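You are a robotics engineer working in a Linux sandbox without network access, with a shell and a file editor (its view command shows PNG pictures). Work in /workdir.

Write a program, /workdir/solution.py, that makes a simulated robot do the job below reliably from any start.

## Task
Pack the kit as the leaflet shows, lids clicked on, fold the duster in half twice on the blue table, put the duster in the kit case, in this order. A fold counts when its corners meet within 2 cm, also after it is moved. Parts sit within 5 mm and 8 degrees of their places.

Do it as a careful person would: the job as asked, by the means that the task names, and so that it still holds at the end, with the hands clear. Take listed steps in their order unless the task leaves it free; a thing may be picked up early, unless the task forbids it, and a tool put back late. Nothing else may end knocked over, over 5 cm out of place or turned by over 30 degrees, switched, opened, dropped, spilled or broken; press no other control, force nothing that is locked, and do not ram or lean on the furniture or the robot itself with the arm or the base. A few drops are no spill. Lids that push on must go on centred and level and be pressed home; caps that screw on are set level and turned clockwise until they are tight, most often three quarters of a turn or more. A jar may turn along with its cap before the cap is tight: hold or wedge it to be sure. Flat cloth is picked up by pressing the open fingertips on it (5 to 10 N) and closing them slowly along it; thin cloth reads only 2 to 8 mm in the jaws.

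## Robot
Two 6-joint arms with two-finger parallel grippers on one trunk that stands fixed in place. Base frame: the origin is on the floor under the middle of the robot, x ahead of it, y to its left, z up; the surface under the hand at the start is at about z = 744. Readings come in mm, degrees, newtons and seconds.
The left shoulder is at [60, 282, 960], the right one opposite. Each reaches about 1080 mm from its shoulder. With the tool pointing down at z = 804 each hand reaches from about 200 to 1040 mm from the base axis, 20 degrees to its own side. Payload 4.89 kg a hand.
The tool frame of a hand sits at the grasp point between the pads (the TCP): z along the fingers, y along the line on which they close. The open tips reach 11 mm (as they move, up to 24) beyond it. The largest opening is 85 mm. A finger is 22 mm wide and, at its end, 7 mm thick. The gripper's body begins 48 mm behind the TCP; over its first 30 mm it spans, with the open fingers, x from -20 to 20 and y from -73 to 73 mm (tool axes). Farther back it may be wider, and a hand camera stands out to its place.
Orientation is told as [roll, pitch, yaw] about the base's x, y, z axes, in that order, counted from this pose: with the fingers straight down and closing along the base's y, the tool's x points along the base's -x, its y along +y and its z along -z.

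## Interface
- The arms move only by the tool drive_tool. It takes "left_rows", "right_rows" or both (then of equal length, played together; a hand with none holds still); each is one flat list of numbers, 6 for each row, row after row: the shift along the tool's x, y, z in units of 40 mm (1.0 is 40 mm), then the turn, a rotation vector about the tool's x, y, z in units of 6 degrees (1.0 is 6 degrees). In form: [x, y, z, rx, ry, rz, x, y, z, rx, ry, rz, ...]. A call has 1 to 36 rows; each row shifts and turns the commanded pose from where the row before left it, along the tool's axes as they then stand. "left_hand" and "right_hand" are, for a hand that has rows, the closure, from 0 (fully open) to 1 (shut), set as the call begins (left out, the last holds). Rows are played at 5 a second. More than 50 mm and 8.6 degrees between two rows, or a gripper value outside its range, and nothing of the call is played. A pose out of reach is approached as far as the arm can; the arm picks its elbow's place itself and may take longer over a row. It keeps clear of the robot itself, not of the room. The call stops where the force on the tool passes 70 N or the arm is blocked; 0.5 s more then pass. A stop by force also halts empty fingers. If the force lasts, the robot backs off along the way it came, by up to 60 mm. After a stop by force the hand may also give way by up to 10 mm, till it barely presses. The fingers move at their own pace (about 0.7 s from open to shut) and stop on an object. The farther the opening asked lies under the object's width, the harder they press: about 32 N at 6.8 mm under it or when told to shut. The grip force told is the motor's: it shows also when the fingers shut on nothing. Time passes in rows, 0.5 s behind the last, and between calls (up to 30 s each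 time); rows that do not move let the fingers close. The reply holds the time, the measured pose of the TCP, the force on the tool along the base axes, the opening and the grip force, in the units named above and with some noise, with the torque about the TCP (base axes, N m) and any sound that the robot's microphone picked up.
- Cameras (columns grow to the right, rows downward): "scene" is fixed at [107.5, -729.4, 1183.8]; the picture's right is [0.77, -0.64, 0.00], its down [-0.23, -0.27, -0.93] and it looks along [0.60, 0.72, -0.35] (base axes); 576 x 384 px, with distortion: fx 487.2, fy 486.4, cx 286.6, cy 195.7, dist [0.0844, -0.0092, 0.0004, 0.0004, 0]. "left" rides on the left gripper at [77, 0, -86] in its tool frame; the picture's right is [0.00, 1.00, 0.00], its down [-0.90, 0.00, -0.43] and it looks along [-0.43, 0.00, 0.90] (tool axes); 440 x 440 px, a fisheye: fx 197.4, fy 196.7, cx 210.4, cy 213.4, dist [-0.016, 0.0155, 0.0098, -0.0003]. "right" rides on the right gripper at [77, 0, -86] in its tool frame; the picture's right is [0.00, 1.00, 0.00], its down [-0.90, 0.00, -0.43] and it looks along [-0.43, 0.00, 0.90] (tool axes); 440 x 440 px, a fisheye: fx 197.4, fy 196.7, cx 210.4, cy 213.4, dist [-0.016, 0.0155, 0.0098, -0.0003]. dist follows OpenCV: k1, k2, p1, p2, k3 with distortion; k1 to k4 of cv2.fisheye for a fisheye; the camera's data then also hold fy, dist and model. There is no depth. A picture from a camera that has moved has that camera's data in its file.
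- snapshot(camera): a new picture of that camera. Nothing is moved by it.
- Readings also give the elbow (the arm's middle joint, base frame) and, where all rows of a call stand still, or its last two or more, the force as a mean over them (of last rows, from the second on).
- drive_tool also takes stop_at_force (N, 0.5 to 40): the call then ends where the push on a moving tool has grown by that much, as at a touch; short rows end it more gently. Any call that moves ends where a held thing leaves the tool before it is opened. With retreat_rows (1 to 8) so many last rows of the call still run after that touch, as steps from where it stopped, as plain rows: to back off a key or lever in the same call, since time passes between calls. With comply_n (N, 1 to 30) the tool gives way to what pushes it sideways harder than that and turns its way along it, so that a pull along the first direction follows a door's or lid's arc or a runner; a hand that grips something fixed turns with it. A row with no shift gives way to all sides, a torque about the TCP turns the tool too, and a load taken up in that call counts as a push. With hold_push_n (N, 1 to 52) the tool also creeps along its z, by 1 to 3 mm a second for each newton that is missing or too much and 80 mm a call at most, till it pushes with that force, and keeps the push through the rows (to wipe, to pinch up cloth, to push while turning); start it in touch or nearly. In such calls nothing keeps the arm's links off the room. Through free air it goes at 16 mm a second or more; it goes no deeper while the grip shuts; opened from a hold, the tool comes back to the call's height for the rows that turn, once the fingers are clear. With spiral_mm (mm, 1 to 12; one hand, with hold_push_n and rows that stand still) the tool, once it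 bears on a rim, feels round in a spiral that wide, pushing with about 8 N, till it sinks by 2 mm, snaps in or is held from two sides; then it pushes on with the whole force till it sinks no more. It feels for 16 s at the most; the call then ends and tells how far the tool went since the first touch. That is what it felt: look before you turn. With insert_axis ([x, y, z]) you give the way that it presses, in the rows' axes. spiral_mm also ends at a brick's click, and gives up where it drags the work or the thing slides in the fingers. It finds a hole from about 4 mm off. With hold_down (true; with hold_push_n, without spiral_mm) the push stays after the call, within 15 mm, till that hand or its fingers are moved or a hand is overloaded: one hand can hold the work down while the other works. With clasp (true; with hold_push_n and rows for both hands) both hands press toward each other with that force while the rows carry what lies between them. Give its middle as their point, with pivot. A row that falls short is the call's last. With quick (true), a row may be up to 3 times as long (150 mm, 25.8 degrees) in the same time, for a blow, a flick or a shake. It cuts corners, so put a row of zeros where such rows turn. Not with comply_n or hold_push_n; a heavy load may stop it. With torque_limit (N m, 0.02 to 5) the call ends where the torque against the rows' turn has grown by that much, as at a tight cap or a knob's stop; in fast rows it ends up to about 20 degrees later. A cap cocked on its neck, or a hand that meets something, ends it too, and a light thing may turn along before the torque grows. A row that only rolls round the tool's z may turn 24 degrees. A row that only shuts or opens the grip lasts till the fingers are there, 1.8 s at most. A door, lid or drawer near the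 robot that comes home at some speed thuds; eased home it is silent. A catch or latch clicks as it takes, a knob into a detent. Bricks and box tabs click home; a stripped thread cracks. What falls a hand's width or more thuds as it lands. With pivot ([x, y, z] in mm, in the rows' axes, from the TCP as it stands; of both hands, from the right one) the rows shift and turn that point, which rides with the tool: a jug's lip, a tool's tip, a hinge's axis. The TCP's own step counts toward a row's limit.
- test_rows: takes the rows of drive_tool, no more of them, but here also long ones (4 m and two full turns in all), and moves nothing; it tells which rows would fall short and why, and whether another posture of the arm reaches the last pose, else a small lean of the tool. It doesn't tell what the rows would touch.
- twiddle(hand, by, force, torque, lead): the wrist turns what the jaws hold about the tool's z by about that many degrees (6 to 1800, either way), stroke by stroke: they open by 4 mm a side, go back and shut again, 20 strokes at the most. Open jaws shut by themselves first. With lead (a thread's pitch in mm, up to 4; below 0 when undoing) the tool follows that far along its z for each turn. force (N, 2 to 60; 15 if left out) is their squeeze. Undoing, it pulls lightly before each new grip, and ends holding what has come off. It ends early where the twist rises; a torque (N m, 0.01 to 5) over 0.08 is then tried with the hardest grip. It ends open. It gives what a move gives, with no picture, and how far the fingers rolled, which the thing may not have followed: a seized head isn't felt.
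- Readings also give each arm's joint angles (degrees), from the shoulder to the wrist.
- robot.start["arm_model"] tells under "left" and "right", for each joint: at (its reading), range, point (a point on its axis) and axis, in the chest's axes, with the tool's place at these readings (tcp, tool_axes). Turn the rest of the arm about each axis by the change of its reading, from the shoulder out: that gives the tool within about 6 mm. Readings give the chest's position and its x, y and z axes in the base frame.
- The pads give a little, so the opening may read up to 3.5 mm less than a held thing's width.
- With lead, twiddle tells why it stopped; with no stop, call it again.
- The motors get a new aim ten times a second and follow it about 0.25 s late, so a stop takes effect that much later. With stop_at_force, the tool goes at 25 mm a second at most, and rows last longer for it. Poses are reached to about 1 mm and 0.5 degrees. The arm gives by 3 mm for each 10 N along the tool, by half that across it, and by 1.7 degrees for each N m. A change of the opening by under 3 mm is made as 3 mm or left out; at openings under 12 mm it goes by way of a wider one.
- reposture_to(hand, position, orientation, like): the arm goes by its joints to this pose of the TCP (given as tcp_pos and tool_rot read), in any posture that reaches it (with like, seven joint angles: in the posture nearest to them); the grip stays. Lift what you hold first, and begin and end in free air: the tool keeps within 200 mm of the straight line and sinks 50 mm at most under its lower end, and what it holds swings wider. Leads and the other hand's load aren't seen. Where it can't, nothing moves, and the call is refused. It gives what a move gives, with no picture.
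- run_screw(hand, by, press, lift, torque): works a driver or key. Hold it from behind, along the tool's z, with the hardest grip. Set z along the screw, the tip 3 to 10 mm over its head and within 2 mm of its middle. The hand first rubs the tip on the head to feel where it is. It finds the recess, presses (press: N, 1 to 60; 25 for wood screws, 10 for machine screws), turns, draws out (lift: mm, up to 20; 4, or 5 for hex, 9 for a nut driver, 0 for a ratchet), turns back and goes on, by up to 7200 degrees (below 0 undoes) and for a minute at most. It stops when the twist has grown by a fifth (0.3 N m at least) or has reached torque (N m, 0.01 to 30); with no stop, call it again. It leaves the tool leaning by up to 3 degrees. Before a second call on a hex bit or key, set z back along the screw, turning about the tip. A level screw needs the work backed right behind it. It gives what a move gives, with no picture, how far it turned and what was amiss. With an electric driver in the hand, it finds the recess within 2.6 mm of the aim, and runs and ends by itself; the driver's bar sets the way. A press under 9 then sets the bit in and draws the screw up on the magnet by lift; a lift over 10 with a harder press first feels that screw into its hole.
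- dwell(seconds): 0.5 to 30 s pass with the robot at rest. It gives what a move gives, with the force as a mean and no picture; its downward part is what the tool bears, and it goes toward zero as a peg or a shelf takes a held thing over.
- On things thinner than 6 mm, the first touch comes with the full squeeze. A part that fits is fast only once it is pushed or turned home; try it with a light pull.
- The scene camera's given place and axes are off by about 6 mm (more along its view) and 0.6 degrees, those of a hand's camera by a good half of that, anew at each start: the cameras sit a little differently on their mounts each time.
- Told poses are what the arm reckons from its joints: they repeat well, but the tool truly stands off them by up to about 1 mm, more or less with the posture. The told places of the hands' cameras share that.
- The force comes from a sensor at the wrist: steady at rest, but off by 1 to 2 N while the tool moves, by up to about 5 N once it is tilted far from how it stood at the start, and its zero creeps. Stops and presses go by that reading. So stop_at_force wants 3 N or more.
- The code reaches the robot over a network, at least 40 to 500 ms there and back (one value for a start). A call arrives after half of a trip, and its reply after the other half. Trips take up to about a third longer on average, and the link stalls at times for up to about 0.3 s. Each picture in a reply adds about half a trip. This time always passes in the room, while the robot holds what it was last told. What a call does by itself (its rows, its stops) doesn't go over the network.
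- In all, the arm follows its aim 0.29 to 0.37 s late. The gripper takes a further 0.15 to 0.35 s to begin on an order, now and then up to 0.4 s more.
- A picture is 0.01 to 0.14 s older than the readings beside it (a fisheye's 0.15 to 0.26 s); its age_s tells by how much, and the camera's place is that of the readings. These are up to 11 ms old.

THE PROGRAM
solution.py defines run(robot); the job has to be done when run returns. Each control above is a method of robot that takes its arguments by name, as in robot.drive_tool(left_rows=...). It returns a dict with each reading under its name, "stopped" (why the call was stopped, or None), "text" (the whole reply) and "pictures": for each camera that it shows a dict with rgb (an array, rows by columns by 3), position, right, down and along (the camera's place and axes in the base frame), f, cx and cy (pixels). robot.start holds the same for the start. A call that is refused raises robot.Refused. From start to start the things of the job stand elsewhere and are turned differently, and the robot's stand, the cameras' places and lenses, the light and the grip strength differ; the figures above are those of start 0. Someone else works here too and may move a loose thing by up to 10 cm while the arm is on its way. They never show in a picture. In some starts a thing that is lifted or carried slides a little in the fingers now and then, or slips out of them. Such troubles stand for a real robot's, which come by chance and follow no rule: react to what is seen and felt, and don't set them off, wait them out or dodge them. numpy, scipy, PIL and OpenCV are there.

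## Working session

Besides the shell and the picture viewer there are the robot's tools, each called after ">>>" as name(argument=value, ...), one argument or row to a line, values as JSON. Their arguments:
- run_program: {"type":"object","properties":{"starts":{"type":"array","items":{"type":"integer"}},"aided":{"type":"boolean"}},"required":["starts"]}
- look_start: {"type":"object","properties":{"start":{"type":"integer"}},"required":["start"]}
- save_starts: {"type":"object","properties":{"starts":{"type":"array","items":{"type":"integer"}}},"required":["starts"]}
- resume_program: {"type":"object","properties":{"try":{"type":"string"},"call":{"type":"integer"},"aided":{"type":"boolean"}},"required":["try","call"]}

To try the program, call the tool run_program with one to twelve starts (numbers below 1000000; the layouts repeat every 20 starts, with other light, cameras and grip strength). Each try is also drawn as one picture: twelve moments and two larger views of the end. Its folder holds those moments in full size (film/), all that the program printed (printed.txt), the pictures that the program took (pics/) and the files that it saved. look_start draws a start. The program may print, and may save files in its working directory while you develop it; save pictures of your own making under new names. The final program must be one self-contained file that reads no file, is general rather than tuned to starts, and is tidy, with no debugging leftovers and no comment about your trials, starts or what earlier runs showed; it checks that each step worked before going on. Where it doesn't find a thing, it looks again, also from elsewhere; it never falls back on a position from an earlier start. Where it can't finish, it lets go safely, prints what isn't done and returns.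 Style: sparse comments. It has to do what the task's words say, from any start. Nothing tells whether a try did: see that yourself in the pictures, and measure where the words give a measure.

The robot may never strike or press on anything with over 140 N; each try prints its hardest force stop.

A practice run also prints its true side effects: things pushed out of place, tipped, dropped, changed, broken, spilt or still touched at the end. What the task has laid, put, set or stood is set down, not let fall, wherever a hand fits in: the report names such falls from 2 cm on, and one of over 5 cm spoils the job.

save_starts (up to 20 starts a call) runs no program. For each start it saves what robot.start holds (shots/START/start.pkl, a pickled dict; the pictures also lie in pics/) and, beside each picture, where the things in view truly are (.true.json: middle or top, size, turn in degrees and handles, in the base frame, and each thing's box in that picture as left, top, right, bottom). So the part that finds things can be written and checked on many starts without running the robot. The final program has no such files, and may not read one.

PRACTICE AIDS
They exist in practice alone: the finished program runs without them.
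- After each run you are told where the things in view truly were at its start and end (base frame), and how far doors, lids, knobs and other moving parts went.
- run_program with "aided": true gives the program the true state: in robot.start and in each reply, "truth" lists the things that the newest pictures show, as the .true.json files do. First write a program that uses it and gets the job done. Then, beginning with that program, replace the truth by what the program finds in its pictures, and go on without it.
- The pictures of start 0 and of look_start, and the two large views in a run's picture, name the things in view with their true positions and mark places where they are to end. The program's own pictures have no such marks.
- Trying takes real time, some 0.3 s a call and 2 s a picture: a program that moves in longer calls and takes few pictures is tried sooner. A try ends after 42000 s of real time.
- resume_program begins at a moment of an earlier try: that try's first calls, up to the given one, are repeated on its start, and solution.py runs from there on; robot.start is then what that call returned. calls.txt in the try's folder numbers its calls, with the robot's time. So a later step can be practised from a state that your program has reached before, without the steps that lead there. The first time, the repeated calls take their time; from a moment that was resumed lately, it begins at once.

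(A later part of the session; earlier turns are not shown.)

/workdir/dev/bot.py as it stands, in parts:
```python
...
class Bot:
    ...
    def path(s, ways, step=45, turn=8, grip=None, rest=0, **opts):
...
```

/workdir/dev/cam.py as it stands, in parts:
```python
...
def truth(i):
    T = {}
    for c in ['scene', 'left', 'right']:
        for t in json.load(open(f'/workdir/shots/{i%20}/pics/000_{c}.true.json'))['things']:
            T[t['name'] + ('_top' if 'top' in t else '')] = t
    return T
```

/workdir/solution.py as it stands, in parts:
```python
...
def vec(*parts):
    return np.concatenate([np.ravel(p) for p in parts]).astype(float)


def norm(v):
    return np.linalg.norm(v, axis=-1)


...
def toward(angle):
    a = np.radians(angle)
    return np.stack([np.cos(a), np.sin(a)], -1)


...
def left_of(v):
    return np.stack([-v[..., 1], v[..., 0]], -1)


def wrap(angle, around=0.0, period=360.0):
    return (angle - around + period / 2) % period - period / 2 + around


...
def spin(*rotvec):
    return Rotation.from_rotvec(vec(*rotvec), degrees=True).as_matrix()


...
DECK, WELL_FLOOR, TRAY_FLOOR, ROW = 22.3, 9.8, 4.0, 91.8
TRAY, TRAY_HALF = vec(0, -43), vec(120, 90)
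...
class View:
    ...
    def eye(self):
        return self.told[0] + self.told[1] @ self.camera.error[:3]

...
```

```bash
cd /workdir && cat dev/src/1_base.py dev/src/2_vision.py dev/src/8_dbg.py dev/build.py
```

```text
"""Packs the cleaning kit, folds the duster twice and lays it in the case. Units: mm, degrees, N."""
import itertools
from collections import namedtuple

import cv2
import numpy as np
from scipy import ndimage
from scipy.optimize import linear_sum_assignment
from scipy.spatial.distance import cdist
from scipy.spatial.transform import Rotation

HANDS = ("left", "right")
SIDE = {"left": 1, "right": -1}
OTHER = {"left": "right", "right": "left"}
UP = np.array([0.0, 0.0, 1.0])
TIP = 24.6  # shut fingertips beyond the TCP


class Trouble(Exception):
    """A step did not work."""


def vec(*parts):
    return np.concatenate([np.ravel(p) for p in parts]).astype(float)


def norm(v):
    return np.linalg.norm(v, axis=-1)


def unit(v):
    return v / (norm(v)[..., None] + 1e-12)


def toward(angle):
    a = np.radians(angle)
    return np.stack([np.cos(a), np.sin(a)], -1)


def bearing(v):
    return np.degrees(np.arctan2(v[..., 1], v[..., 0]))


def left_of(v):
    return np.stack([-v[..., 1], v[..., 0]], -1)


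def wrap(angle, around=0.0, period=360.0):
    return (angle - around + period / 2) % period - period / 2 + around


def at_height(xy, z):
    return np.concatenate([xy, np.broadcast_to(z, np.shape(xy)[:-1])[..., None]], -1)


def ramp(v, zero, one):
    return np.clip((v - zero) / (one - zero), 0, 1)


def spin(*rotvec):
    return Rotation.from_rotvec(vec(*rotvec), degrees=True).as_matrix()


def grid(low, high, step):
    axes = [np.arange(a, b + step / 2, step, dtype=float) for a, b in zip(low, high)]
    return np.stack(np.meshgrid(*axes, indexing="ij"), -1)


def largest(mask):
    labels, count = ndimage.label(mask)
    return labels == 1 + np.bincount(labels.ravel())[1:].argmax() if count else mask


class Shape:
    """An upright solid: a point or rectangle (half sizes), widened by a profile of (radius, height)."""

    def __init__(self, profile, half=(0, 0)):
        self.profile = np.array(profile, float)
        self.round = not any(half)
        self.half = vec(half) + self.profile[:, 0].max()
        self.height = self.profile[:, 1].max()
        if self.round:
            self.normal = toward(np.arange(0, 360, 7.5))
            self.core = 0 * self.normal
        else:
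            self.normal = np.repeat(toward([0, 90, 180, 270]), 14, axis=0)
            self.core = (self.normal + left_of(self.normal) * np.tile(np.linspace(-0.9, 0.9, 14), 4)[:, None]) * half

    def outline(self, eye, size, grow=0.0):
        """Points of the silhouette for an eye, both in the solid's own frame."""
        radius, z = self.profile.T * size
        rings = self.core * size + self.normal * (radius + grow)[:, None, None]
        outer = (((rings - eye[:2]) * self.normal).sum(-1) / (eye[2] - z)[:, None]).argmax(0)
        return at_height(rings[outer, np.arange(len(outer))], z[outer])


# The kit at unit size; its true size is measured on the case.
DECK, WELL_FLOOR, TRAY_FLOOR, ROW = 22.3, 9.8, 4.0, 91.8
TRAY, TRAY_HALF = vec(0, -43), vec(120, 90)
CASE = Shape([(8, 2), (8, DECK)], (116, 128.5))
JAR = Shape([(21.7, 1.5), (22.1, 28), (20.5, 36.7)])
LID = Shape([(23.5, 0.5), (23.5, 9.5), (22.5, 11)])
BRUSH = Shape([(3, 16), (3, 28.5), (1.5, 30.5)], (10.9, 32.2))
BOTTLE = Shape([(16.5, 1.5), (16.5, 58), (8, 75), (3.6, 86.5)])
CAP = Shape([(11.5, 0.3), (11.4, 20.8)])
JAR_WELL = Shape([(23.1, 0)])
BOTTLE_WELL = Shape([(17.55, 0)])
SLOT = Shape([(2, 0)], (12.8, 34.2))

# along: place in the row; seat: height of its foot when packed; hold: fingertips above its foot
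Part = namedtuple("Part", "name shape colour along seat hold well on")
PARTS = {p.name: p for p in (
    Part("black jar", JAR, "black", 30.4, WELL_FLOOR, 17, JAR_WELL, None),
    Part("brown jar", JAR, "brown", -36.2, WELL_FLOOR, 17, JAR_WELL, None),
    Part("black lid", LID, "black", 30.4, 39.5, 2.2, None, "black jar"),
    Part("brown lid", LID, "brown", -36.2, 39.5, 2.2, None, "brown jar"),
    Part("brush", BRUSH, "wood", 94.0, WELL_FLOOR, 18, SLOT, None),
    Part("bottle", BOTTLE, "bottle", -96.3, WELL_FLOOR, 40, BOTTLE_WELL, None),
    Part("cap", CAP, "white", -96.3, 80.0, 5, None, "bottle"))}
def pixels(image, uv, blend=cv2.INTER_LINEAR):
    flat = np.resize(uv.astype(np.float32), (uv.size // 2048 + 1, 1024, 2))
    out = cv2.remap(image, flat, None, blend)
    return out.reshape(-1, *image.shape[2:])[:uv.size // 2].reshape(uv.shape[:-1] + image.shape[2:])


class Camera:
    """What is learnt about a hand's camera: the error of its mount and the table's tint in it."""

    def __init__(self):
        self.error = np.zeros(6)
        self.tint = None

    def learn_tint(self, views):
        chroma = np.vstack([v.chroma[20:230:3, 60:360:3].reshape(-1, 2) for v in views])
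        blue = chroma[(chroma[:, 0] < -0.1) & (chroma[:, 1] < 0.12)]
        if len(blue) < 300:
            raise Trouble("the blue table is not in view")
        self.tint = np.median(blue, 0)
        for v in views:
            v.colours = None


class View:
    """A fisheye picture, with the pose of the tool and the boxes on it that block the sight."""

    def __init__(self, picture, camera, tool, boxes):
        self.rgb = np.asarray(picture["rgb"], np.float32)
        self.grey = self.rgb.mean(2)
        self.camera, self.tool, self.boxes = camera, tool, boxes
        u, _, vt = np.linalg.svd(np.array([picture[k] for k in ("right", "down", "along")], float).T)
        self.told = vec(picture["position"]), u @ vt
        self.focal, self.centre = vec(picture["f"], picture["fy"]), vec(picture["cx"], picture["cy"])
        self.lens = vec(vec(picture["dist"])[::-1], 1)
        r, g, b = np.log(cv2.GaussianBlur(self.rgb, (0, 0), 0.7) + 6).transpose(2, 0, 1)
        self.chroma, self.light = np.dstack([r - b, g - (r + b) / 2]), g
        self.colours = None

    @property
    def eye(self):
        return self.told[0] + self.told[1] @ self.camera.error[:3]

    def project(self, points):
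        q = (points - self.eye) @ self.told[1] @ spin(self.camera.error[3:])
        off = norm(q[..., :2]) + 1e-9
        angle = np.minimum(np.arctan2(off, q[..., 2]), 1.5)
        return q[..., :2] * (angle * np.polyval(self.lens, angle ** 2) / off)[..., None] * self.focal + self.centre

    def sees(self, points):
        seen = norm(self.project(points) - self.centre) < 207
        eye = (self.eye - self.tool[0]) @ self.tool[1]
        ray = (points - self.eye) @ self.tool[1] + 1e-9
        for low, high in self.boxes:
            a, b = (low - eye) / ray, (high - eye) / ray
            seen &= np.minimum(a, b).max(-1) > np.minimum(np.maximum(a, b).min(-1), 1)
        return seen

    def colour(self, name, points):
        """How much the points look like the named colour, from 0 to 1."""
        if self.colours is None:
            warm, green = (self.chroma - self.camera.tint).transpose(2, 0, 1)
            table = ramp(abs(warm), 0.2, 0.09) * ramp(abs(green), 0.14, 0.07)
            light = self.light - np.median(self.light[table >= min(0.9, table.max())])
            grey = ramp(warm, 0.09, 0.2) * ramp(warm, 0.7, 0.5) * ramp(green, 0.2, 0.12)
            brown = ramp(warm, 0.38, 0.58) * ramp(green, 0.27, 0.18)
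            white = grey * ramp(light, -0.35, 0.15)
            teal = ramp(green, 0.07, 0.16) * ramp(warm, 0.4, 0.2)
            self.colours = {
                "table": table * ramp(light, -1.2, -0.8), "grey": grey, "white": white,
                "black": grey * ramp(light, 0.5, -0.45), "brown": brown * ramp(light, 1.2, -0.2),
                "wood": brown * ramp(light, -1.2, -0.05), "bottle": np.maximum(teal, 0.6 * white),
                "yellow": ramp(warm, 0.45, 0.85) * ramp(green, 0.08, 0.22)}
        return pixels(self.colours[name].astype(np.float32), self.project(points))

    def edges(self, points, tangents, reach, dark_inside=False):
        """The strongest edge across an outline at each point: its pixel, normal and weight."""
        uv = self.project(points)
        along = unit(self.project(points + tangents / 2) - uv)
        normal = left_of(along)
        steps = np.arange(-reach - 1.25, reach + 1.3, 0.25)
        line = uv[:, None] + normal[:, None] * steps[:, None]
        image = self.grey if dark_inside else self.rgb
        profile = sum(pixels(image, line + k * along[:, None], cv2.INTER_CUBIC) for k in (-1, 0, 1))
        slope = ndimage.gaussian_filter1d(profile, 2.4, axis=1, order=1, mode="nearest") * 4 / 3
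        slope = slope if dark_inside else norm(slope) / 1.7
        best = slope[:, 5:-5].argmax(1) + 5
        a, b, c = (slope[np.arange(len(uv)), best + k] for k in (-1, 0, 1))
        shift = steps[best] + np.clip((a - c) / np.minimum(a - 2 * b + c, -1e-9), -1, 1) / 8
        return uv + normal * shift[:, None], normal, ramp(b, 1, 6) * (b >= np.maximum(a, c))


def trace(view, shape, foot, axes, size, grow=0.0):
    """A solid's silhouette in the base frame: points and tangents."""
    points = shape.outline((view.eye - foot) @ axes, size, grow)
    return foot + points @ axes.T, at_height(left_of(shape.normal), 0) @ axes.T


def fit(model, guess, spread, reaches=(4, 2.5, 1.5), dark_inside=False):
    """Moves model(x), a list of (view, points, tangents), onto the edges. Gives x and the share that fits."""
    guess, spread = vec(guess), vec(spread)
    x = guess.copy()
    for reach in reaches:
        outlines = model(x)
        seen = vec(*[v.sees(p) for v, p, _ in outlines])
        found = [v.edges(p, t, reach, dark_inside) for v, p, t in outlines]
        edge, normal, weight = (np.concatenate(column) for column in zip(*found))

        def gaps(at):
            return ((np.vstack([v.project(p) for v, p, _ in model(at)]) - edge) * normal).sum(1)

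        start = gaps(x)
        slopes = np.stack([(gaps(x + d) - start) * 100 for d in np.eye(len(x)) / 100], 1)
        step, prior = 0 * x, 0.3 / spread ** 2
        for tolerance in reach / vec(1.5, 2, 3, 4, 5, 5):
            w = seen * weight / (1 + ((start + slopes @ step) / tolerance) ** 2) ** 2
            step = np.linalg.solve(slopes.T * w @ slopes + np.diag(prior), prior * (guess - x) - slopes.T * w @ start)
        x = x + step
    return x, (seen * weight * (abs(gaps(x)) < 0.8)).sum() / max(seen.sum(), 0.3 * len(seen))


def fit_solid(view, shape, foot, yaw, size, hole=False):
    """Place, yaw, apparent growth and fit of an upright solid or a hole."""
    def model(x):
        return [(view, *trace(view, shape, vec(x[:2], foot[2]), spin(0, 0, x[2]), size, x[3]))]

    x, share = fit(model, vec(foot[:2], yaw, 0), (10, 10, 10, 0.15), dark_inside=hole)
    return x[:2], x[2], x[3], share


def pad_outline(view):
    """The silhouette of the open fingers' pads."""
    points, tangents = [], []
    for side in (-1, 1):
        corners = np.array([[9.55, 49.1, 8.3], [9.55, 42.1, 8.3], [-9.55, 42.1, 8.3], [-9.55, 42.1, -24]]) * (1, side, 1)
        for a, b in zip(corners, corners[1:]):
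            points += [a + (b - a) * t for t in np.linspace(0.25, 0.75, 12)]
            tangents += [unit(b - a) * side] * 12
    return view.tool[0] + np.array(points) @ view.tool[1].T, np.array(tangents) @ view.tool[1].T


def find_pads(view):
    """Shifts the camera on its mount until the fingers are where the picture has them."""
    points, tangents = pad_outline(view)
    normal = left_of(unit(view.project(points + tangents) - view.project(points)))
    shifts = grid((-10, -12, -15), (10, 12, 15), 1.25).reshape(-1, 3)
    uv = view.project(points - (shifts @ view.told[1].T)[:, None])
    contrast = np.clip(pixels(view.grey, uv + 1.5 * normal) - pixels(view.grey, uv - 1.5 * normal), -25, 25)
    view.camera.error[:3] += shifts[contrast.mean(1).argmax()]


def mosaic(views, colour, points):
    """A colour's strength at the points in each view, NaN where the view does not see them."""
    return np.array([np.where(v.sees(points), v.colour(colour, points), np.nan) for v in views])


def mean_seen(values, axis=0, unseen=0.0):
    count = np.isfinite(values).sum(axis)
    return np.where(count > 0, np.nansum(values, axis) / np.maximum(count, 1), unseen)


def search_case(views, middle, z, sizes):
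    """The grey rectangle with table all round it: place, yaw (but for quarter turns) and size."""
    step = 5
    points = at_height(grid(middle - 750, middle + 750, step), z)
    image = mean_seen(mosaic(views, "grey", points) - mosaic(views, "table", points)).astype(np.float32)
    best = (-np.inf,)
    for yaw in range(0, 180, 3):
        places = (points[..., :2] - middle) @ spin(0, 0, yaw)[:2, :2].T
        turned = pixels(image, (places[..., ::-1] + 750) / step)
        for size in sizes:
            boxes = [2 * np.round(CASE.half[::-1] * size / step - 0.5).astype(int) + 1 + k for k in (-6, 0, 6)]
            inner, edge, outer = (cv2.boxFilter(turned, -1, tuple(map(int, b)), normalize=False) for b in boxes)
            score = (2 * edge - inner - outer) / (boxes[2].prod() - boxes[0].prod())
            best = max(best, (score.max(), *(middle + places.reshape(-1, 2)[score.argmax()]), yaw, size))
    if best[0] < 0.4:
        raise Trouble("the case is not in view")
    return vec(best[1:])


def likeness(views, part, places, yaw, z, size):
    """How well the part, standing at each place, explains the views: its colour inside, table around."""
    scores, weights = [], []
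    axes = spin(0, 0, yaw)
    feet = at_height(places, z)[:, None]
    middle = feet.mean((0, 1))
    for v in views:
        eye = (v.eye - middle) @ axes
        margin = 1.5 + norm(eye) / 130
        rim, ring = (part.shape.outline(eye, size, grow)[::2] @ axes.T for grow in (-margin, margin))
        body = np.vstack([rim, (rim[::2] + UP * part.shape.height * size / 2) / 2])
        inside, own, table = (mosaic([v], c, feet + p)[0] for c, p in
                              ((part.colour, body), (part.colour, ring), ("table", ring)))
        scores.append(mean_seen(inside, 1) - 0.7 * mean_seen(own, 1) - 0.3 * mean_seen(1 - table, 1))
        weights.append((np.isfinite(inside).mean(1) > 0.8) / norm(eye) ** 4)
    return (np.array(scores) * weights).sum(0) / (np.sum(weights, 0) + 1e-20)


def search_parts(views, parts, places, z, size):
    """Finds the parts among the places, no two at the same one: {name: (place, yaw)}."""
    spots, scores = [], {}
    for row, part in enumerate(parts):
        centre = at_height(places, z + part.shape.height * size * 0.6)
        likely = places[mean_seen(mosaic(views, part.colour, centre)) > 0.4]
        cells = np.unique(likely // 80, axis=0, return_inverse=True)[1].ravel()
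        found = [(s, p, yaw) for cell in set(cells) for yaw in ([0] if part.shape.round else range(0, 180, 12))
                 for s, p in zip(likeness(views, part, likely[cells == cell], yaw, z, size), likely[cells == cell])
                 if s > 0.35]
        for score, place, yaw in sorted(found, key=lambda f: -f[0]):
            spot = next((i for i, s in enumerate(spots) if norm(s - place) < 28), len(spots))
            if spot == len(spots):
                spots.append(place)
            scores.setdefault((row, spot), (score, place, yaw))
    gain = np.zeros((len(parts), len(spots)))
    for key, (score, _, _) in scores.items():
        gain[key] = score
    dbg("gain", [(p.name, np.sort(g)[::-1][:3].round(2).tolist()) for p, g in zip(parts, gain)])  #D
    gain *= gain > gain.max(0, initial=0) - 0.06
    return {parts[r].name: scores[r, s][1:] for r, s in zip(*linear_sum_assignment(-gain ** 3)) if gain[r, s] > 0.45}
np.set_printoptions(precision=2, suppress=True, linewidth=220)
def dbg(*a):
    with open("log.txt", "a") as f: print(*[round(float(x), 2) if isinstance(x, (float, np.floating)) else x for x in a], file=f)
"""build.py [final] [out]: joins src/*.py; lines ending in #D and files named *dbg* are dropped in the final build"""
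import glob, sys, re
final = 'final' in sys.argv
out = []
for f in sorted(glob.glob('/workdir/dev/src/*.py')):
    if final and 'dbg' in f: continue
    t = ''.join(l for l in open(f) if not (final and l.rstrip().endswith('#D')))
    out.append(t.strip('\n'))
text = '\n\n\n'.join(out) + '\n'
compile(text, 'solution.py', 'exec')
open('/workdir/solution.py', 'w').write(text)
print(len(text.split('\n')), 'lines')
```

```bash
cd /workdir && cat dev/bot.py dev/pack0.py dev/cl0.py dev/t5.py dev/sv.py dev/cam.py dev/mont.py dev/show.sh
```

```text
import numpy as np, time
from scipy.spatial.transform import Rotation as Rot
from cam import View
R0 = np.diag([-1., 1., -1.])
Z = np.array([0, 0, 1.])
def rot(rpy): return Rot.from_euler('xyz', rpy, degrees=True).as_matrix() @ R0
def down(yaw, lean=0, toward=0):
    a = np.radians(toward)
    return Rot.from_rotvec(np.radians(lean) * np.array([np.sin(a), -np.cos(a), 0])).as_matrix() @ rot([0, 0, yaw])
def V(*a): return np.array([v for x in a for v in np.ravel(x)], float)
def tip(w): return 11 + 57 * (np.sqrt(1 - (w / 114 - .1045) ** 2) - .768)

def log(*a):
    with open('log.txt','a') as f: print(*a, file=f)
class Bot:
    def __init__(s, robot):
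        s.robot = robot; s.r = dict(robot.start); s.T = {}; s.note(robot.start); s.verbose = True
    def note(s, r):
        for t in r.get('truth') or []: s.T[t['name'] + ('_top' if 'top' in t else '')] = t
    def call(s, name, **k):
        t = time.time()
        r = getattr(s.robot, name)(**k); s.note(r)
        if 'left_tcp_pos' in r:
            s.r = r
            if s.verbose:
                hs = [h for h in ('left', 'right') if h + '_rows' in k] or ['left', 'right']
                extra = [l for l in r['text'].split('\n') if not l.startswith(('left_', 'right_', 'chest', 'time', 'truth')) and 'joints allow' not in l]
                log('%.1f [%.1f]' % (r['time'], time.time() - t), {a: b for a, b in k.items() if 'rows' not in a}, *['%s %s %s F%s w%.1f g%.0f' % (h[0], r[h + '_tcp_pos'], r[h + '_tool_rot'], r[h + '_force'], r[h + '_gripper_width'], r[h + '_finger_force']) for h in hs], *[e[:90] for e in extra])
        return r
    def p(s, h): return np.array(s.r[h + '_tcp_pos'], float)
    def R(s, h): return rot(s.r[h + '_tool_rot'])
    def w(s, h): return s.r[h + '_gripper_width']
    def F(s, h): return np.array(s.r[h + '_force'], float)
    def look(s, c): return View(s.call('snapshot', camera=c)['pictures'][c])
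    def path(s, ways, step=45, turn=8, grip=None, rest=0, **opts):
        rows = {h: [] for h in ways}; cur = {h: (s.p(h), s.R(h)) for h in ways}
        for i in range(len(next(iter(ways.values())))):
            seg = {}
            for h in ways:
                q, S = ways[h][i]; p, R = cur[h]; S = R if S is None else S; q = p if q is None else np.array(q, float)
                seg[h] = (R, q - p, Rot.from_matrix(R.T @ S).as_rotvec()); cur[h] = (q, S)
            n = int(max(max(1, np.ceil(np.linalg.norm(d) / step), np.ceil(np.degrees(np.linalg.norm(v)) / turn)) for _, d, v in seg.values()))
            for h, (R, d, v) in seg.items():
                for j in range(n):
                    Ri = R @ Rot.from_rotvec(v * j / n).as_matrix()
                    rows[h].append(np.r_[Ri.T @ d / n / 40, np.degrees(v) / n / 6])
        for h in rows: rows[h] += [np.zeros(6)] * rest
        N = len(next(iter(rows.values())))
        for a in range(0, N, 36):
            k = {h + '_rows': [float(x) for x in np.ravel(rows[h][a:a + 36])] for h in rows}
            if grip is not None:
                for h in rows: k[h + '_hand'] = float(np.clip(1 - grip / 85, 0, 1))
            r = s.call('drive_tool', **k, **opts)
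            if r['stopped']: break
        return r
    def move(s, h, p=None, R=None, **k): return s.path({h: [(p, R)]}, **k)
    def by(s, h, d, **k): return s.move(h, s.p(h) + V(d), **k)
    def still(s, hs, n=1, grip=None, **opts):
        hs = [hs] if isinstance(hs, str) else hs
        k = {h + '_rows': [0.] * 6 * n for h in hs}
        if grip is not None:
            for h in hs: k[h + '_hand'] = float(np.clip(1 - grip / 85, 0, 1))
        return s.call('drive_tool', **k, **opts)
    def cloth(s, cam='scene'):
        s.look(cam); t = s.T['duster']; log('  CLOTH', [[int(v) for v in c] for c in t['own_corners']], t['lies_open'], t['top_z'], t['centre']); return np.array(t['own_corners'])
from bot import *
BASE = {'left': V(60, 420), 'right': V(60, -420)}
def dist(h, p): return np.linalg.norm(p[:2] - BASE[h])
def azim(h, p): d = p[:2] - BASE[h]; return np.degrees(np.arctan2(d[1], d[0]))
def near(a, ref, per=180): return (a - ref + per / 2) % per - per / 2 + ref
HOME = {'left': V(450, 480, 1050), 'right': V(450, -480, 1050)}
def pack(b):
    T = b.T; c = T['kit case']; s = c['size'][0] / 248; zt = T['blue table_top']['top'][2]
    a = np.radians(c['yaw']); ex = V(np.cos(a), np.sin(a)); ey = V(-np.sin(a), np.cos(a))
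    well = lambda u: V(c['centre'][:2]) + s * (u * ex + 92 * ey)
    hi = zt + 170
    b.path({h: [(HOME[h], down(0))] for h in HOME})
    cur = [None]
    def use(h):
        if cur[0] and cur[0] != h: b.move(cur[0], HOME[cur[0]], down(0))
        cur[0] = h
    def pick(h, p, yaw, d, ztip):
        use(h)
        b.move(h, V(p, hi), down(yaw), grip=min(85, d + 24)); b.move(h, V(p, ztip + tip(d) + 30), rest=1)
        b.move(h, V(p, ztip + tip(d)), step=15); b.still(h, 2, grip=d - 10); b.move(h, V(p, hi))
    for name, u, dz, base in [('black cream jar', 31, 22, 5), ('brown cream jar', -35.7, 22, 5), ('black jar lid', 31, 2, 36), ('brown jar lid', -35.7, 2, 36), ('suede brush', 94, 21, 5), ('cleaner bottle', -96, 45, 5), ('bottle cap', -96, 5, 75)]:
        print('==', name); t = T[name]; p = V(t['centre'][:2]); q = well(u); d = t['size'][0]; ztip = zt + dz * s
        yaw = t['yaw'] + 90 if 'brush' in name else None
        hs = [h for h in ('right', 'left') if dist(h, p) < 900 and dist(h, q) < 905]
        if not hs:
            m = V(T['blue table_top']['top'][0] - 250, T['blue table_top']['top'][1] + 60); y = near(yaw, 0) if yaw is not None else 0
            pick('left', p, y, d, ztip); b.move('left', V(m, hi)); b.move('left', V(m, ztip + tip(d) + 1)); b.still('left', 2, grip=d + 24); b.move('left', V(m, hi)); p = m; hs = ['right']
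        h = hs[0]
        y1 = near(c['yaw'] + (90 if 'brush' in name else 0), azim(h, q)); y0 = near(yaw, azim(h, p)) if yaw is not None else y1
        pick(h, p, y0, d, ztip)
        b.move(h, V(q, hi), down(y1)); b.look(h)
        b.move(h, V(q, ztip + tip(d) + base * s + 25), rest=1); b.look(h)
        b.by(h, [0, 0, -40], step=4, stop_at_force=4); print('  bottom at', b.p(h)[2] - tip(d) - ztip)
        b.still(h, 5, hold_push_n=45 if 'lid' in name or 'cap' in name else 10, spiral_mm=4); print('  bottom at', b.p(h)[2] - tip(d) - ztip); b.look(h)
        b.by(h, [0, 0, 1]); b.still(h, 2, grip=d + 8); b.move(h, V(q, hi)); b.look(h); print(T[name])
    b.move(h, HOME[h], down(0), grip=85)
from bot import *
from pack0 import *
def unit(v): return v / np.linalg.norm(v)
def ang(v): return np.degrees(np.arctan2(v[1], v[0]))
def pinch(b, h, xy, yaw, zt, w=30, f=7, lean=0, toward=0, up=70, see=False):
    R = down(yaw, lean, toward); z = R[:, 2]
    at = lambda dz: V(xy, zt + dz + 11 * np.sin(np.radians(lean))) - z * tip(w)
    b.move(h, at(up), R, grip=w); b.move(h, at(12), R, step=30, rest=1)
    b.by(h, [0, 0, -20], step=3, stop_at_force=4)
    if see: b.look(h)
    b.still(h, 2, hold_push_n=f); b.still(h, 5, grip=0, hold_push_n=f)
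    if see: b.look(h)
    b.by(h, [0, 0, 12], step=6)
def overview(b, xy, h='left', z=960):
    o = 'right' if h == 'left' else 'left'
    b.move(h, V(xy[0] + 20, xy[1], z), down(0, -10, 0), grip=85); return b.cloth(h)
def both(b, m, e, half, z, yaw=None, **k):
    e = V(e, 0); a = ang(e)
    return b.path({'left': [(V(m, z) + e * half, down(a - 180))], 'right': [(V(m, z) - e * half, down(a))]}, **k)
def stretch(b, far=200, f=4):
    e = unit(b.p('left') - b.p('right'))
    b.path({'left': [(b.p('left') + e * far / 2, None)], 'right': [(b.p('right') - e * far / 2, None)]}, step=4, stop_at_force=f)
    d = np.linalg.norm(b.p('left') - b.p('right')); log('span', d); return d / 2
import cv2
from PIL import Image
def yellow(rgb):
    a = cv2.GaussianBlur(rgb.astype(np.float32), (0, 0), .7)
    return (np.minimum(a[..., 0], a[..., 1]) - a[..., 2]) / (a.sum(-1) + 15)
def outline(v, c, zt, name=None, C=None, r=300):
    X, Y = np.meshgrid(np.arange(c[0] + r, c[0] - r, -1.), np.arange(c[1] + r, c[1] - r, -1.), indexing='ij')
    P = np.stack([X, Y, np.full_like(X, zt + 2)], -1)
    m = (v.sample(P, yellow(v.rgb)) > .17).astype(np.uint8)
    m = cv2.morphologyEx(m, cv2.MORPH_OPEN, np.ones((3, 3)))
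    k = max(cv2.findContours(m, cv2.RETR_EXTERNAL, cv2.CHAIN_APPROX_NONE)[0], key=cv2.contourArea)
    if name:
        im = np.clip(v.sample(P) * 1.3, 0, 255).astype(np.uint8)
        if C is not None:
            for i, q in enumerate(C):
                u = (int(c[1] + r - q[1]), int(c[0] + r - q[0])); cv2.circle(im, u, 3, (255, 0, 0), 1); cv2.putText(im, str(i), (u[0] + 5, u[1]), 0, .4, (255, 0, 0))
        Image.fromarray(im).save(name)
    k = k[:, 0]
    return np.stack([c[0] + r - k[:, 1], c[1] + r - k[:, 0]], -1).astype(float)
NS = [0]
def topview(b, h, c, zt, z=960):
    b.move(h, V(c[0] + 40, c[1], z), down(0, -5, 0), grip=85, rest=1); C = b.cloth(h); v = b.look(h); NS[0] += 1
    return outline(v, c, zt, 'top%02d.png' % NS[0], C), C
def lay(b, m, e, half, zt, d, L=300, step=15, extra=30):
    d = V(d); m = V(m)
    both(b, m - d * (L / 2 + extra), e, half, zt + L + 50, step=30); b.call('dwell', seconds=2); b.cloth()
    both(b, m - d * (L / 2 + extra), e, half, zt + L + 20, step=step)
    both(b, m + d * (L / 2 - 40), e, half, zt + 55, step=step)
    both(b, m + d * L / 2, e, half, zt + 30, step=step); b.cloth()
def release(b, hs, w=30, up=80):
    b.still(hs, 3, grip=w); b.path({h: [(b.p(h) + V(0, 0, 20), None)] for h in hs}, step=10); b.path({h: [(b.p(h) + V(0, 0, up), None)] for h in hs})
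def pinch2(b, pts, Rs, zt, w=34, f=7, up=60):
    at = lambda h, dz: V(pts[h], zt + dz + 11 * np.hypot(*Rs[h][:2, 2])) - Rs[h][:, 2] * tip(w)
    b.path({h: [(at(h, up), Rs[h])] for h in pts}, grip=w); b.path({h: [(at(h, 10), Rs[h])] for h in pts}, step=25, rest=1)
    b.still(list(pts), 5, hold_push_n=f); b.still(list(pts), 5, grip=0, hold_push_n=f)
    b.path({h: [(b.p(h) + V(0, 0, 12), None)] for h in pts}, step=6); log('WIDTH', [b.w(h) for h in pts])
def tips(b, h): return b.p(h) + b.R(h)[:, 2] * 24.5
def fold(b, src, dst, Rs, zt, hgt, end=6, tilt=0, n=8, step=15):
    hs = list(src); ways = {h: [] for h in hs}
    d = unit(np.mean([dst[h] - src[h] for h in hs], 0))
    for t in np.linspace(0, 1, n + 1)[1:]:
        for h in hs:
            R = Rot.from_rotvec(np.radians(tilt * t) * V(-d[1], d[0], 0)).as_matrix() @ Rs[h]
            u = (1 - np.cos(np.pi * t)) / 2 * .5 + t * .5
            ways[h].append((V(src[h] + (dst[h] - src[h]) * u, zt + 8 + (end - 8) * t + hgt * np.sin(np.pi * t)) - R[:, 2] * 24.5, R))
    b.path(ways, step=step, rest=1); return V(d, 0)
def rect(K):
    B = cv2.boxPoints(cv2.minAreaRect(K.astype(np.float32))).astype(float)
    a, c = B[1] - B[0], B[2] - B[1]
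    if np.linalg.norm(a) < np.linalg.norm(c): a, c = c, a
    return B.mean(0), unit(a), np.linalg.norm(a), np.linalg.norm(c)
def hang_lay(b, H, d, zt, Lh=145, extra=40, step=12, end=5, back=None):
    d = V(d, 0); P = {h: V(b.p(h)[:2], zt + 24.5) for h in H}
    b.path({h: [(P[h] + Z * (Lh + 25), None)] for h in H}, step=20); b.cloth()
    s = -d * (Lh / 2 + extra if back is None else back)
    b.path({h: [(P[h] + s + Z * (Lh + 25), None)] for h in H}, step=20, rest=5); b.cloth()
    b.path({h: [(P[h] + s + Z * (Lh + 5), None), (P[h] + s + d * (Lh * .9) + Z * 25, None), (P[h] + s + d * (Lh + extra) + Z * end, None)] for h in H}, step=step); b.cloth()
    return d
def edge_pinch(b, h, p, out, zt, w=38, lean=20, f=5, gap=3, yaw=None):
    """p on the edge, out = outward unit; outer fingertip lands gap outside the edge"""
    R = down(near(ang(out) + 90, azim(h, p)) if yaw is None else yaw, lean, ang(-out)); z = R[:, 2]
    o = R[:, 1] * np.sign(R[:2, 1] @ out)
    at = lambda dz: V(p + out * gap, zt + dz + 7 * np.sin(np.radians(lean))) - o * w / 2 - z * tip(w)
    b.move(h, at(70), R, grip=w); b.move(h, at(12), R, step=25, rest=1)
    b.by(h, -Z * 20, step=3, stop_at_force=3); b.look(h)
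    b.still(h, 2, hold_push_n=f); b.still(h, 5, grip=0, hold_push_n=f); log('WIDTH', b.w(h))
    return R
import sys, time, os; sys.path.insert(0,'/workdir'); sys.path.insert(0,'/workdir/dev')
from sv import *
import solution as S_; from solution import *
from vis import rot
S_.dbg=lambda *a: print('  ',*a)
N={'black jar':'black cream jar','brown jar':'brown cream jar','black lid':'black jar lid','brown lid':'brown jar lid','brush':'suede brush','bottle':'cleaner bottle','cap':'bottle cap'}
boxes=[(vec(-45,-80,-100),vec(25,80,-22)),(vec(-13,39,-30),vec(13,66,13)),(vec(-13,-66,-30),vec(13,-39,13))]
FX=pickle.load(open('fx.pkl','rb')); E={n:[] for n in N}
for k in range(20,28):
    S=survey(k); T=S['T']; zt=T['blue table_top']['top'][2]; s=T['kit case']['size'][0]/248
    cams={h:Camera() for h in HANDS}; Vs=[View(d['pic'],cams[d['hand']],(d['p'],d['R']),boxes) for d in S['D']]
    for h in HANDS:
        cams[h].learn_tint([v for v in Vs[:4] if v.camera is cams[h]]); find_pads(Vs[HANDS.index(h)])
    t=time.time(); c=search_case(Vs[:4],vec(T['blue table_top']['top'][:2]),738+23,np.arange(.94,1.24,.04)); t1=time.time()
    print(k,cams['right'].error[:3]-FX[k][:3],'case',c[:2]-T['kit case']['centre'][:2],wrap(c[2]-T['kit case']['yaw'],0,180),c[3]-s,'%.1fs'%(t1-t))
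    cams['right'].error[:]=FX[k][:6]
    m=vec(T['blue table_top']['top'][:2]); P=grid((-345,-635),(345,635),3).reshape(-1,2)@spin(0,0,T['blue table_top']['yaw']+90)[:2,:2].T+m
    P=P[(abs((P-c[:2])@spin(0,0,c[2])[:2,:2])>CASE.half*s).any(1)]
    F=search_parts(Vs[:4],list(PARTS.values()),P,zt,s); print('  %.1fs'%(time.time()-t1),{n:round(norm(F[n][0]-T[N[n]]['centre'][:2])) if n in F else None for n in N})
    for d,v in zip(S['D'],Vs):
        for n in F:
            if d['tag']==N[n]:
                p,yaw,g,sh=fit_solid(v,PARTS[n].shape,vec(F[n][0],zt),F[n][1],s); E[n].append(vec((p-T[N[n]]['centre'][:2])@d['R'][:2,:2],g,sh,d['hand']=='right'))
for n in N: print(n,*np.array(E[n]).T)
import pickle, glob, numpy as np, cv2, sys
from PIL import Image
def survey(k): return pickle.load(open(glob.glob(f'/workdir/runs/*_start{k}/survey.pkl')[0], 'rb'))
def save(ims, cols, out='/tmp/m.png'):
    h = max(i.shape[0] for i in ims); w = max(i.shape[1] for i in ims)
    W = np.zeros((h * ((len(ims) + cols - 1) // cols), w * min(cols, len(ims)), 3), np.uint8)
    for k, i in enumerate(ims):
        i = np.clip(i, 0, 255); i = i if i.ndim == 3 else np.dstack([i] * 3)
        W[h * (k // cols):h * (k // cols) + i.shape[0], w * (k % cols):w * (k % cols) + i.shape[1]] = i
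    Image.fromarray(W).save(out)
def zoom(rgb, x0, y0, x1, y1, k, pts=(), gain=1.5):
    M = np.array([[k, 0, -k * x0], [0, k, -k * y0]], float)
    im = cv2.warpAffine(np.clip(rgb * float(gain), 0, 255).astype(np.uint8), M, (int((x1 - x0) * k), int((y1 - y0) * k)), flags=cv2.INTER_CUBIC)
    for j, P in enumerate(pts):
        for u in np.reshape(P, (-1, 2)):
            if np.isfinite(u).all(): cv2.circle(im, (int(round((u[0] - x0) * k)), int(round((u[1] - y0) * k))), 1, [(255, 0, 0), (0, 255, 0), (255, 255, 0)][j % 3], -1)
    return im
import numpy as np, cv2, json
from PIL import Image

class View:
    def __init__(s, d):
        s.rgb = np.asarray(d['rgb']); s.c = np.array(d['position'], float)
        M = np.array([d['right'], d['down'], d['along']], float).T
        u, _, vt = np.linalg.svd(M); s.R = u @ vt
        s.f = np.array([d['f'], d.get('fy', d['f'])]); s.o = np.array([d['cx'], d['cy']])
        s.k = np.array(d['dist'], float); s.fish = d.get('model') == 'fisheye'
    def project(s, P):
        q = (np.asarray(P, float) - s.c) @ s.R
        if s.fish:
            r = np.hypot(q[..., 0], q[..., 1]) + 1e-9; t = np.arctan2(r, q[..., 2]); t2 = t * t; k = s.k
            return q[..., :2] * (t * (1 + t2 * (k[0] + t2 * (k[1] + t2 * (k[2] + t2 * k[3])))) / r)[..., None] * s.f + s.o
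        x, y = q[..., 0] / q[..., 2], q[..., 1] / q[..., 2]; r2 = x * x + y * y; k = s.k
        g = 1 + r2 * (k[0] + r2 * (k[1] + r2 * k[4]))
        return np.stack([x * g + 2 * k[2] * x * y + k[3] * (r2 + 2 * x * x), y * g + k[2] * (r2 + 2 * y * y) + 2 * k[3] * x * y], -1) * s.f + s.o
    def sample(s, P, img=None):
        uv = s.project(P).astype(np.float32)
        return cv2.remap(s.rgb if img is None else img, uv[..., 0], uv[..., 1], cv2.INTER_CUBIC)
    def top(s, x0, x1, y0, y1, z, res=1.0):
        X, Y = np.meshgrid(np.arange(x1, x0, -res), np.arange(y1, y0, -res), indexing='ij')
        return s.sample(np.stack([X, Y, np.full_like(X, z)], -1))

def load(p):
    p = p[:-4] if p.endswith('.png') else p
    d = json.load(open(p + '.json')); d['rgb'] = np.array(Image.open(p + '.png').convert('RGB'))
    return View(d)
def truth(i):
    T = {}
    for c in ['scene', 'left', 'right']:
        for t in json.load(open(f'/workdir/shots/{i%20}/pics/000_{c}.true.json'))['things']:
            T[t['name'] + ('_top' if 'top' in t else '')] = t
    return T
import sys
from PIL import Image, ImageDraw
def mont(files, out, cols=3, scale=1.0, rot=0, crop=None):
    ims=[Image.open(f).convert('RGB') for f in files]
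    if crop: ims=[i.crop(crop) for i in ims]
    ims=[i.rotate(rot) .resize((int(i.width*scale),int(i.height*scale)),Image.LANCZOS) for i in ims]
    w=max(i.width for i in ims); h=max(i.height for i in ims)
    W=Image.new('RGB',(w*min(cols,len(ims)),h*((len(ims)+cols-1)//cols)))
    d=ImageDraw.Draw(W)
    for k,i in enumerate(ims):
        W.paste(i,(w*(k%cols),h*(k//cols)))
        d.text((w*(k%cols)+2,h*(k//cols)+2),files[k].split('/')[-1][:-4],fill=(255,255,0))
    W.save(out)
if __name__=='__main__':
    import argparse
    a=argparse.ArgumentParser(); a.add_argument('f',nargs='+'); a.add_argument('-o',default='/tmp/m.png'); a.add_argument('-c',type=int,default=3); a.add_argument('-s',type=float,default=1); a.add_argument('-r',type=int,default=0); a.add_argument('-k',default=None)
    a=a.parse_args(); mont(a.f,a.o,a.c,a.s,a.r,tuple(map(int,a.k.split(','))) if a.k else None)
#!/bin/bash
# show.sh N [cols] [scale] [grep]
cd /workdir; R=$(ls -d runs/* | tail -1); grep -E "${4:-CLOTH|span|stopped|reach|heard}" $R/log.txt | cut -c1-230; tail -1 $R/calls.txt; python3 dev/mont.py $(ls $R/pics/*.png | sort -V | tail -$1) -c ${2:-3} -s ${3:-1}
```

View /workdir/start0/pics/000_scene.png

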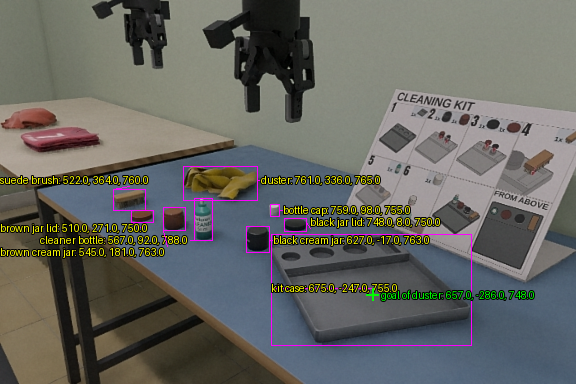

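```bash
cd /workdir/dev && cat > /tmp/a.py <<'E'
import sys; sys.path[:0]=['/workdir','/workdir/dev']
from solution import *
from cam import truth
N={'black jar':'black cream jar','brown jar':'brown cream jar','black lid':'black jar lid','brown lid':'brown jar lid','brush':'suede brush','bottle':'cleaner bottle','cap':'bottle cap'}
T=truth(0); print({k:{a:b for a,b in v.items() if a not in('box','name')} for k,v in T.items() if 'table' in k or 'leaf' in k or 'dust' in k or 'case' in k})
B={'l':vec(60,420),'r':vec(60,-420)}
for i in range(20):
    T=truth(i); c=T['kit case']; s=c['size'][0]/248; R=spin(0,0,c['yaw'])[:2,:2]; t=T['blue table_top']
    n=toward(wrap(t['yaw'],0,90)); m=vec(t['top'][:2]); tf=lambda p:vec((p-m)@n+355,(p-m)@left_of(n))
    W=[vec(c['centre'][:2])+R@vec(u,ROW)*s for u in(-96,-36,30,94)]; tr=vec(c['centre'][:2])+R@TRAY*s
    P=[vec(T[v]['centre'][:2]) for v in N.values() if v in T]
    D=cdist(P,P)+np.eye(len(P))*999
    print(i,'front %d'%(m[0]-355),'wellR %d..%d'%(min(norm(w-B['r']) for w in W),max(norm(w-B['r']) for w in W)),'tray %d'%norm(tr-B['r']),'welldepth %d'%max(tf(w)[0] for w in W),'part %d'%max(min(norm(p-b) for b in B.values()) for p in P),'depth %d..%d'%(min(tf(p)[0] for p in P),max(tf(p)[0] for p in P)),'lat %d..%d'%(min(tf(p)[1] for p in P),max(tf(p)[1] for p in P)),'gap %d'%D.min(),'case',tf(vec(c['centre'][:2])).round(),'dust',tf(vec(T['duster']['centre'][:2])).round(),len(P))
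E
python3 /tmp/a.py
```

```text
{'kit case': {'centre': [675.0, -247.0, 755.0], 'size': [248.0, 273.0, 22.0], 'yaw': -24.0, 'tilt': 0, 'foot_top_z': [744.0, 767.0]}, 'duster': {'centre': [761.0, 336.0, 765.0], 'corners': [[684.0, 399.0, 749.0], [730.0, 229.0, 750.0], [880.0, 333.0, 764.0], [852.0, 423.0, 745.0]], 'top_z': 803.0, 'own_corners': [[684.0, 399.0, 749.0], [746.0, 334.0, 745.0], [716.0, 282.0, 745.0], [852.0, 423.0, 745.0]], 'lies_open': 0.28}, 'blue table_top': {'top': [781.0, -2.0, 744.0], 'size': [1290.0, 710.0], 'yaw': -87.0}, 'kit case_top': {'top': [657.0, -286.0, 748.0], 'size': [241.0, 180.0], 'yaw': -24.0}}
0 front 426 wellR 637..769 tray 612 welldepth 361 part 801 depth 98..338 lat -6..379 gap 90 case [ 236. -239.] dust [353. 339.] 7
1 front 237 wellR 419..600 tray 444 welldepth 401 part 648 depth 27..347 lat -99..478 gap 114 case [ 287. -371.] dust [290. 321.] 7
2 front 470 wellR 553..577 tray 696 welldepth 183 part 725 depth 37..266 lat -79..360 gap 98 case [ 259. -240.] dust [357. 255.] 7
3 front 325 wellR 474..492 tray 622 welldepth 186 part 697 depth 83..346 lat -36..408 gap 103 case [ 286. -275.] dust [356. 295.] 7
4 front 562 wellR 688..892 tray 767 welldepth 353 part 857 depth 45..290 lat 74..539 gap 76 case [ 223. -163.] dust [361. 246.] 7
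5 front 495 wellR 578..594 tray 722 welldepth 104 part 760 depth 80..256 lat -63..434 gap 82 case [ 200. -328.] dust [395. 266.] 7
6 front 450 wellR 615..803 tray 664 welldepth 383 part 696 depth 55..278 lat -101..420 gap 82 case [ 254. -359.] dust [359. 210.] 7
7 front 484 wellR 788..805 tray 640 welldepth 394 part 661 depth 45..221 lat 10..438 gap 61 case [ 274. -317.] dust [370. 224.] 7
8 front 526 wellR 647..661 tray 795 welldepth 216 part 854 depth 36..301 lat -128..427 gap 93 case [ 307. -360.] dust [361. 303.] 7
9 front 525 wellR 714..842 tray 675 welldepth 401 part 807 depth 88..352 lat -152..481 gap 91 case [ 266. -408.] dust [368. 318.] 7
10 front 543 wellR 738..857 tray 682 welldepth 383 part 797 depth 78..259 lat 6..404 gap 99 case [ 242. -253.] dust [340. 344.] 7
11 front 558 wellR 797..908 tray 741 welldepth 392 part 874 depth 98..291 lat -27..392 gap 62 case [ 261. -266.] dust [366. 228.] 7
12 front 511 wellR 701..886 tray 763 welldepth 353 part 699 depth 32..278 lat 39..443 gap 74 case [ 222. -210.] dust [405. 294.] 7
13 front 409 wellR 668..812 tray 653 welldepth 396 part 651 depth 83..266 lat -6..529 gap 71 case [ 274. -267.] dust [358. 279.] 7
14 front 413 wellR 521..593 tray 685 welldepth 214 part 705 depth 61..255 lat -39..478 gap 92 case [ 283. -307.] dust [358. 301.] 7
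15 front 366 wellR 592..616 tray 439 welldepth 338 part 627 depth 46..242 lat -73..435 gap 81 case [ 209. -355.] dust [372. 275.] 7
16 front 385 wellR 572..761 tray 631 welldepth 349 part 619 depth 56..198 lat -34..499 gap 114 case [ 258. -193.] dust [363. 284.] 7
17 front 522 wellR 630..658 tray 782 welldepth 131 part 903 depth 98..339 lat -40..491 gap 92 case [ 224. -242.] dust [381. 277.] 7
18 front 525 wellR 643..707 tray 806 welldepth 214 part 819 depth 18..376 lat 92..536 gap 98 case [ 241. -188.] dust [393. 287.] 7
19 front 465 wellR 582..657 tray 744 welldepth 215 part 770 depth 64..299 lat 12..438 gap 102 case [ 284. -207.] dust [346. 343.] 7
```

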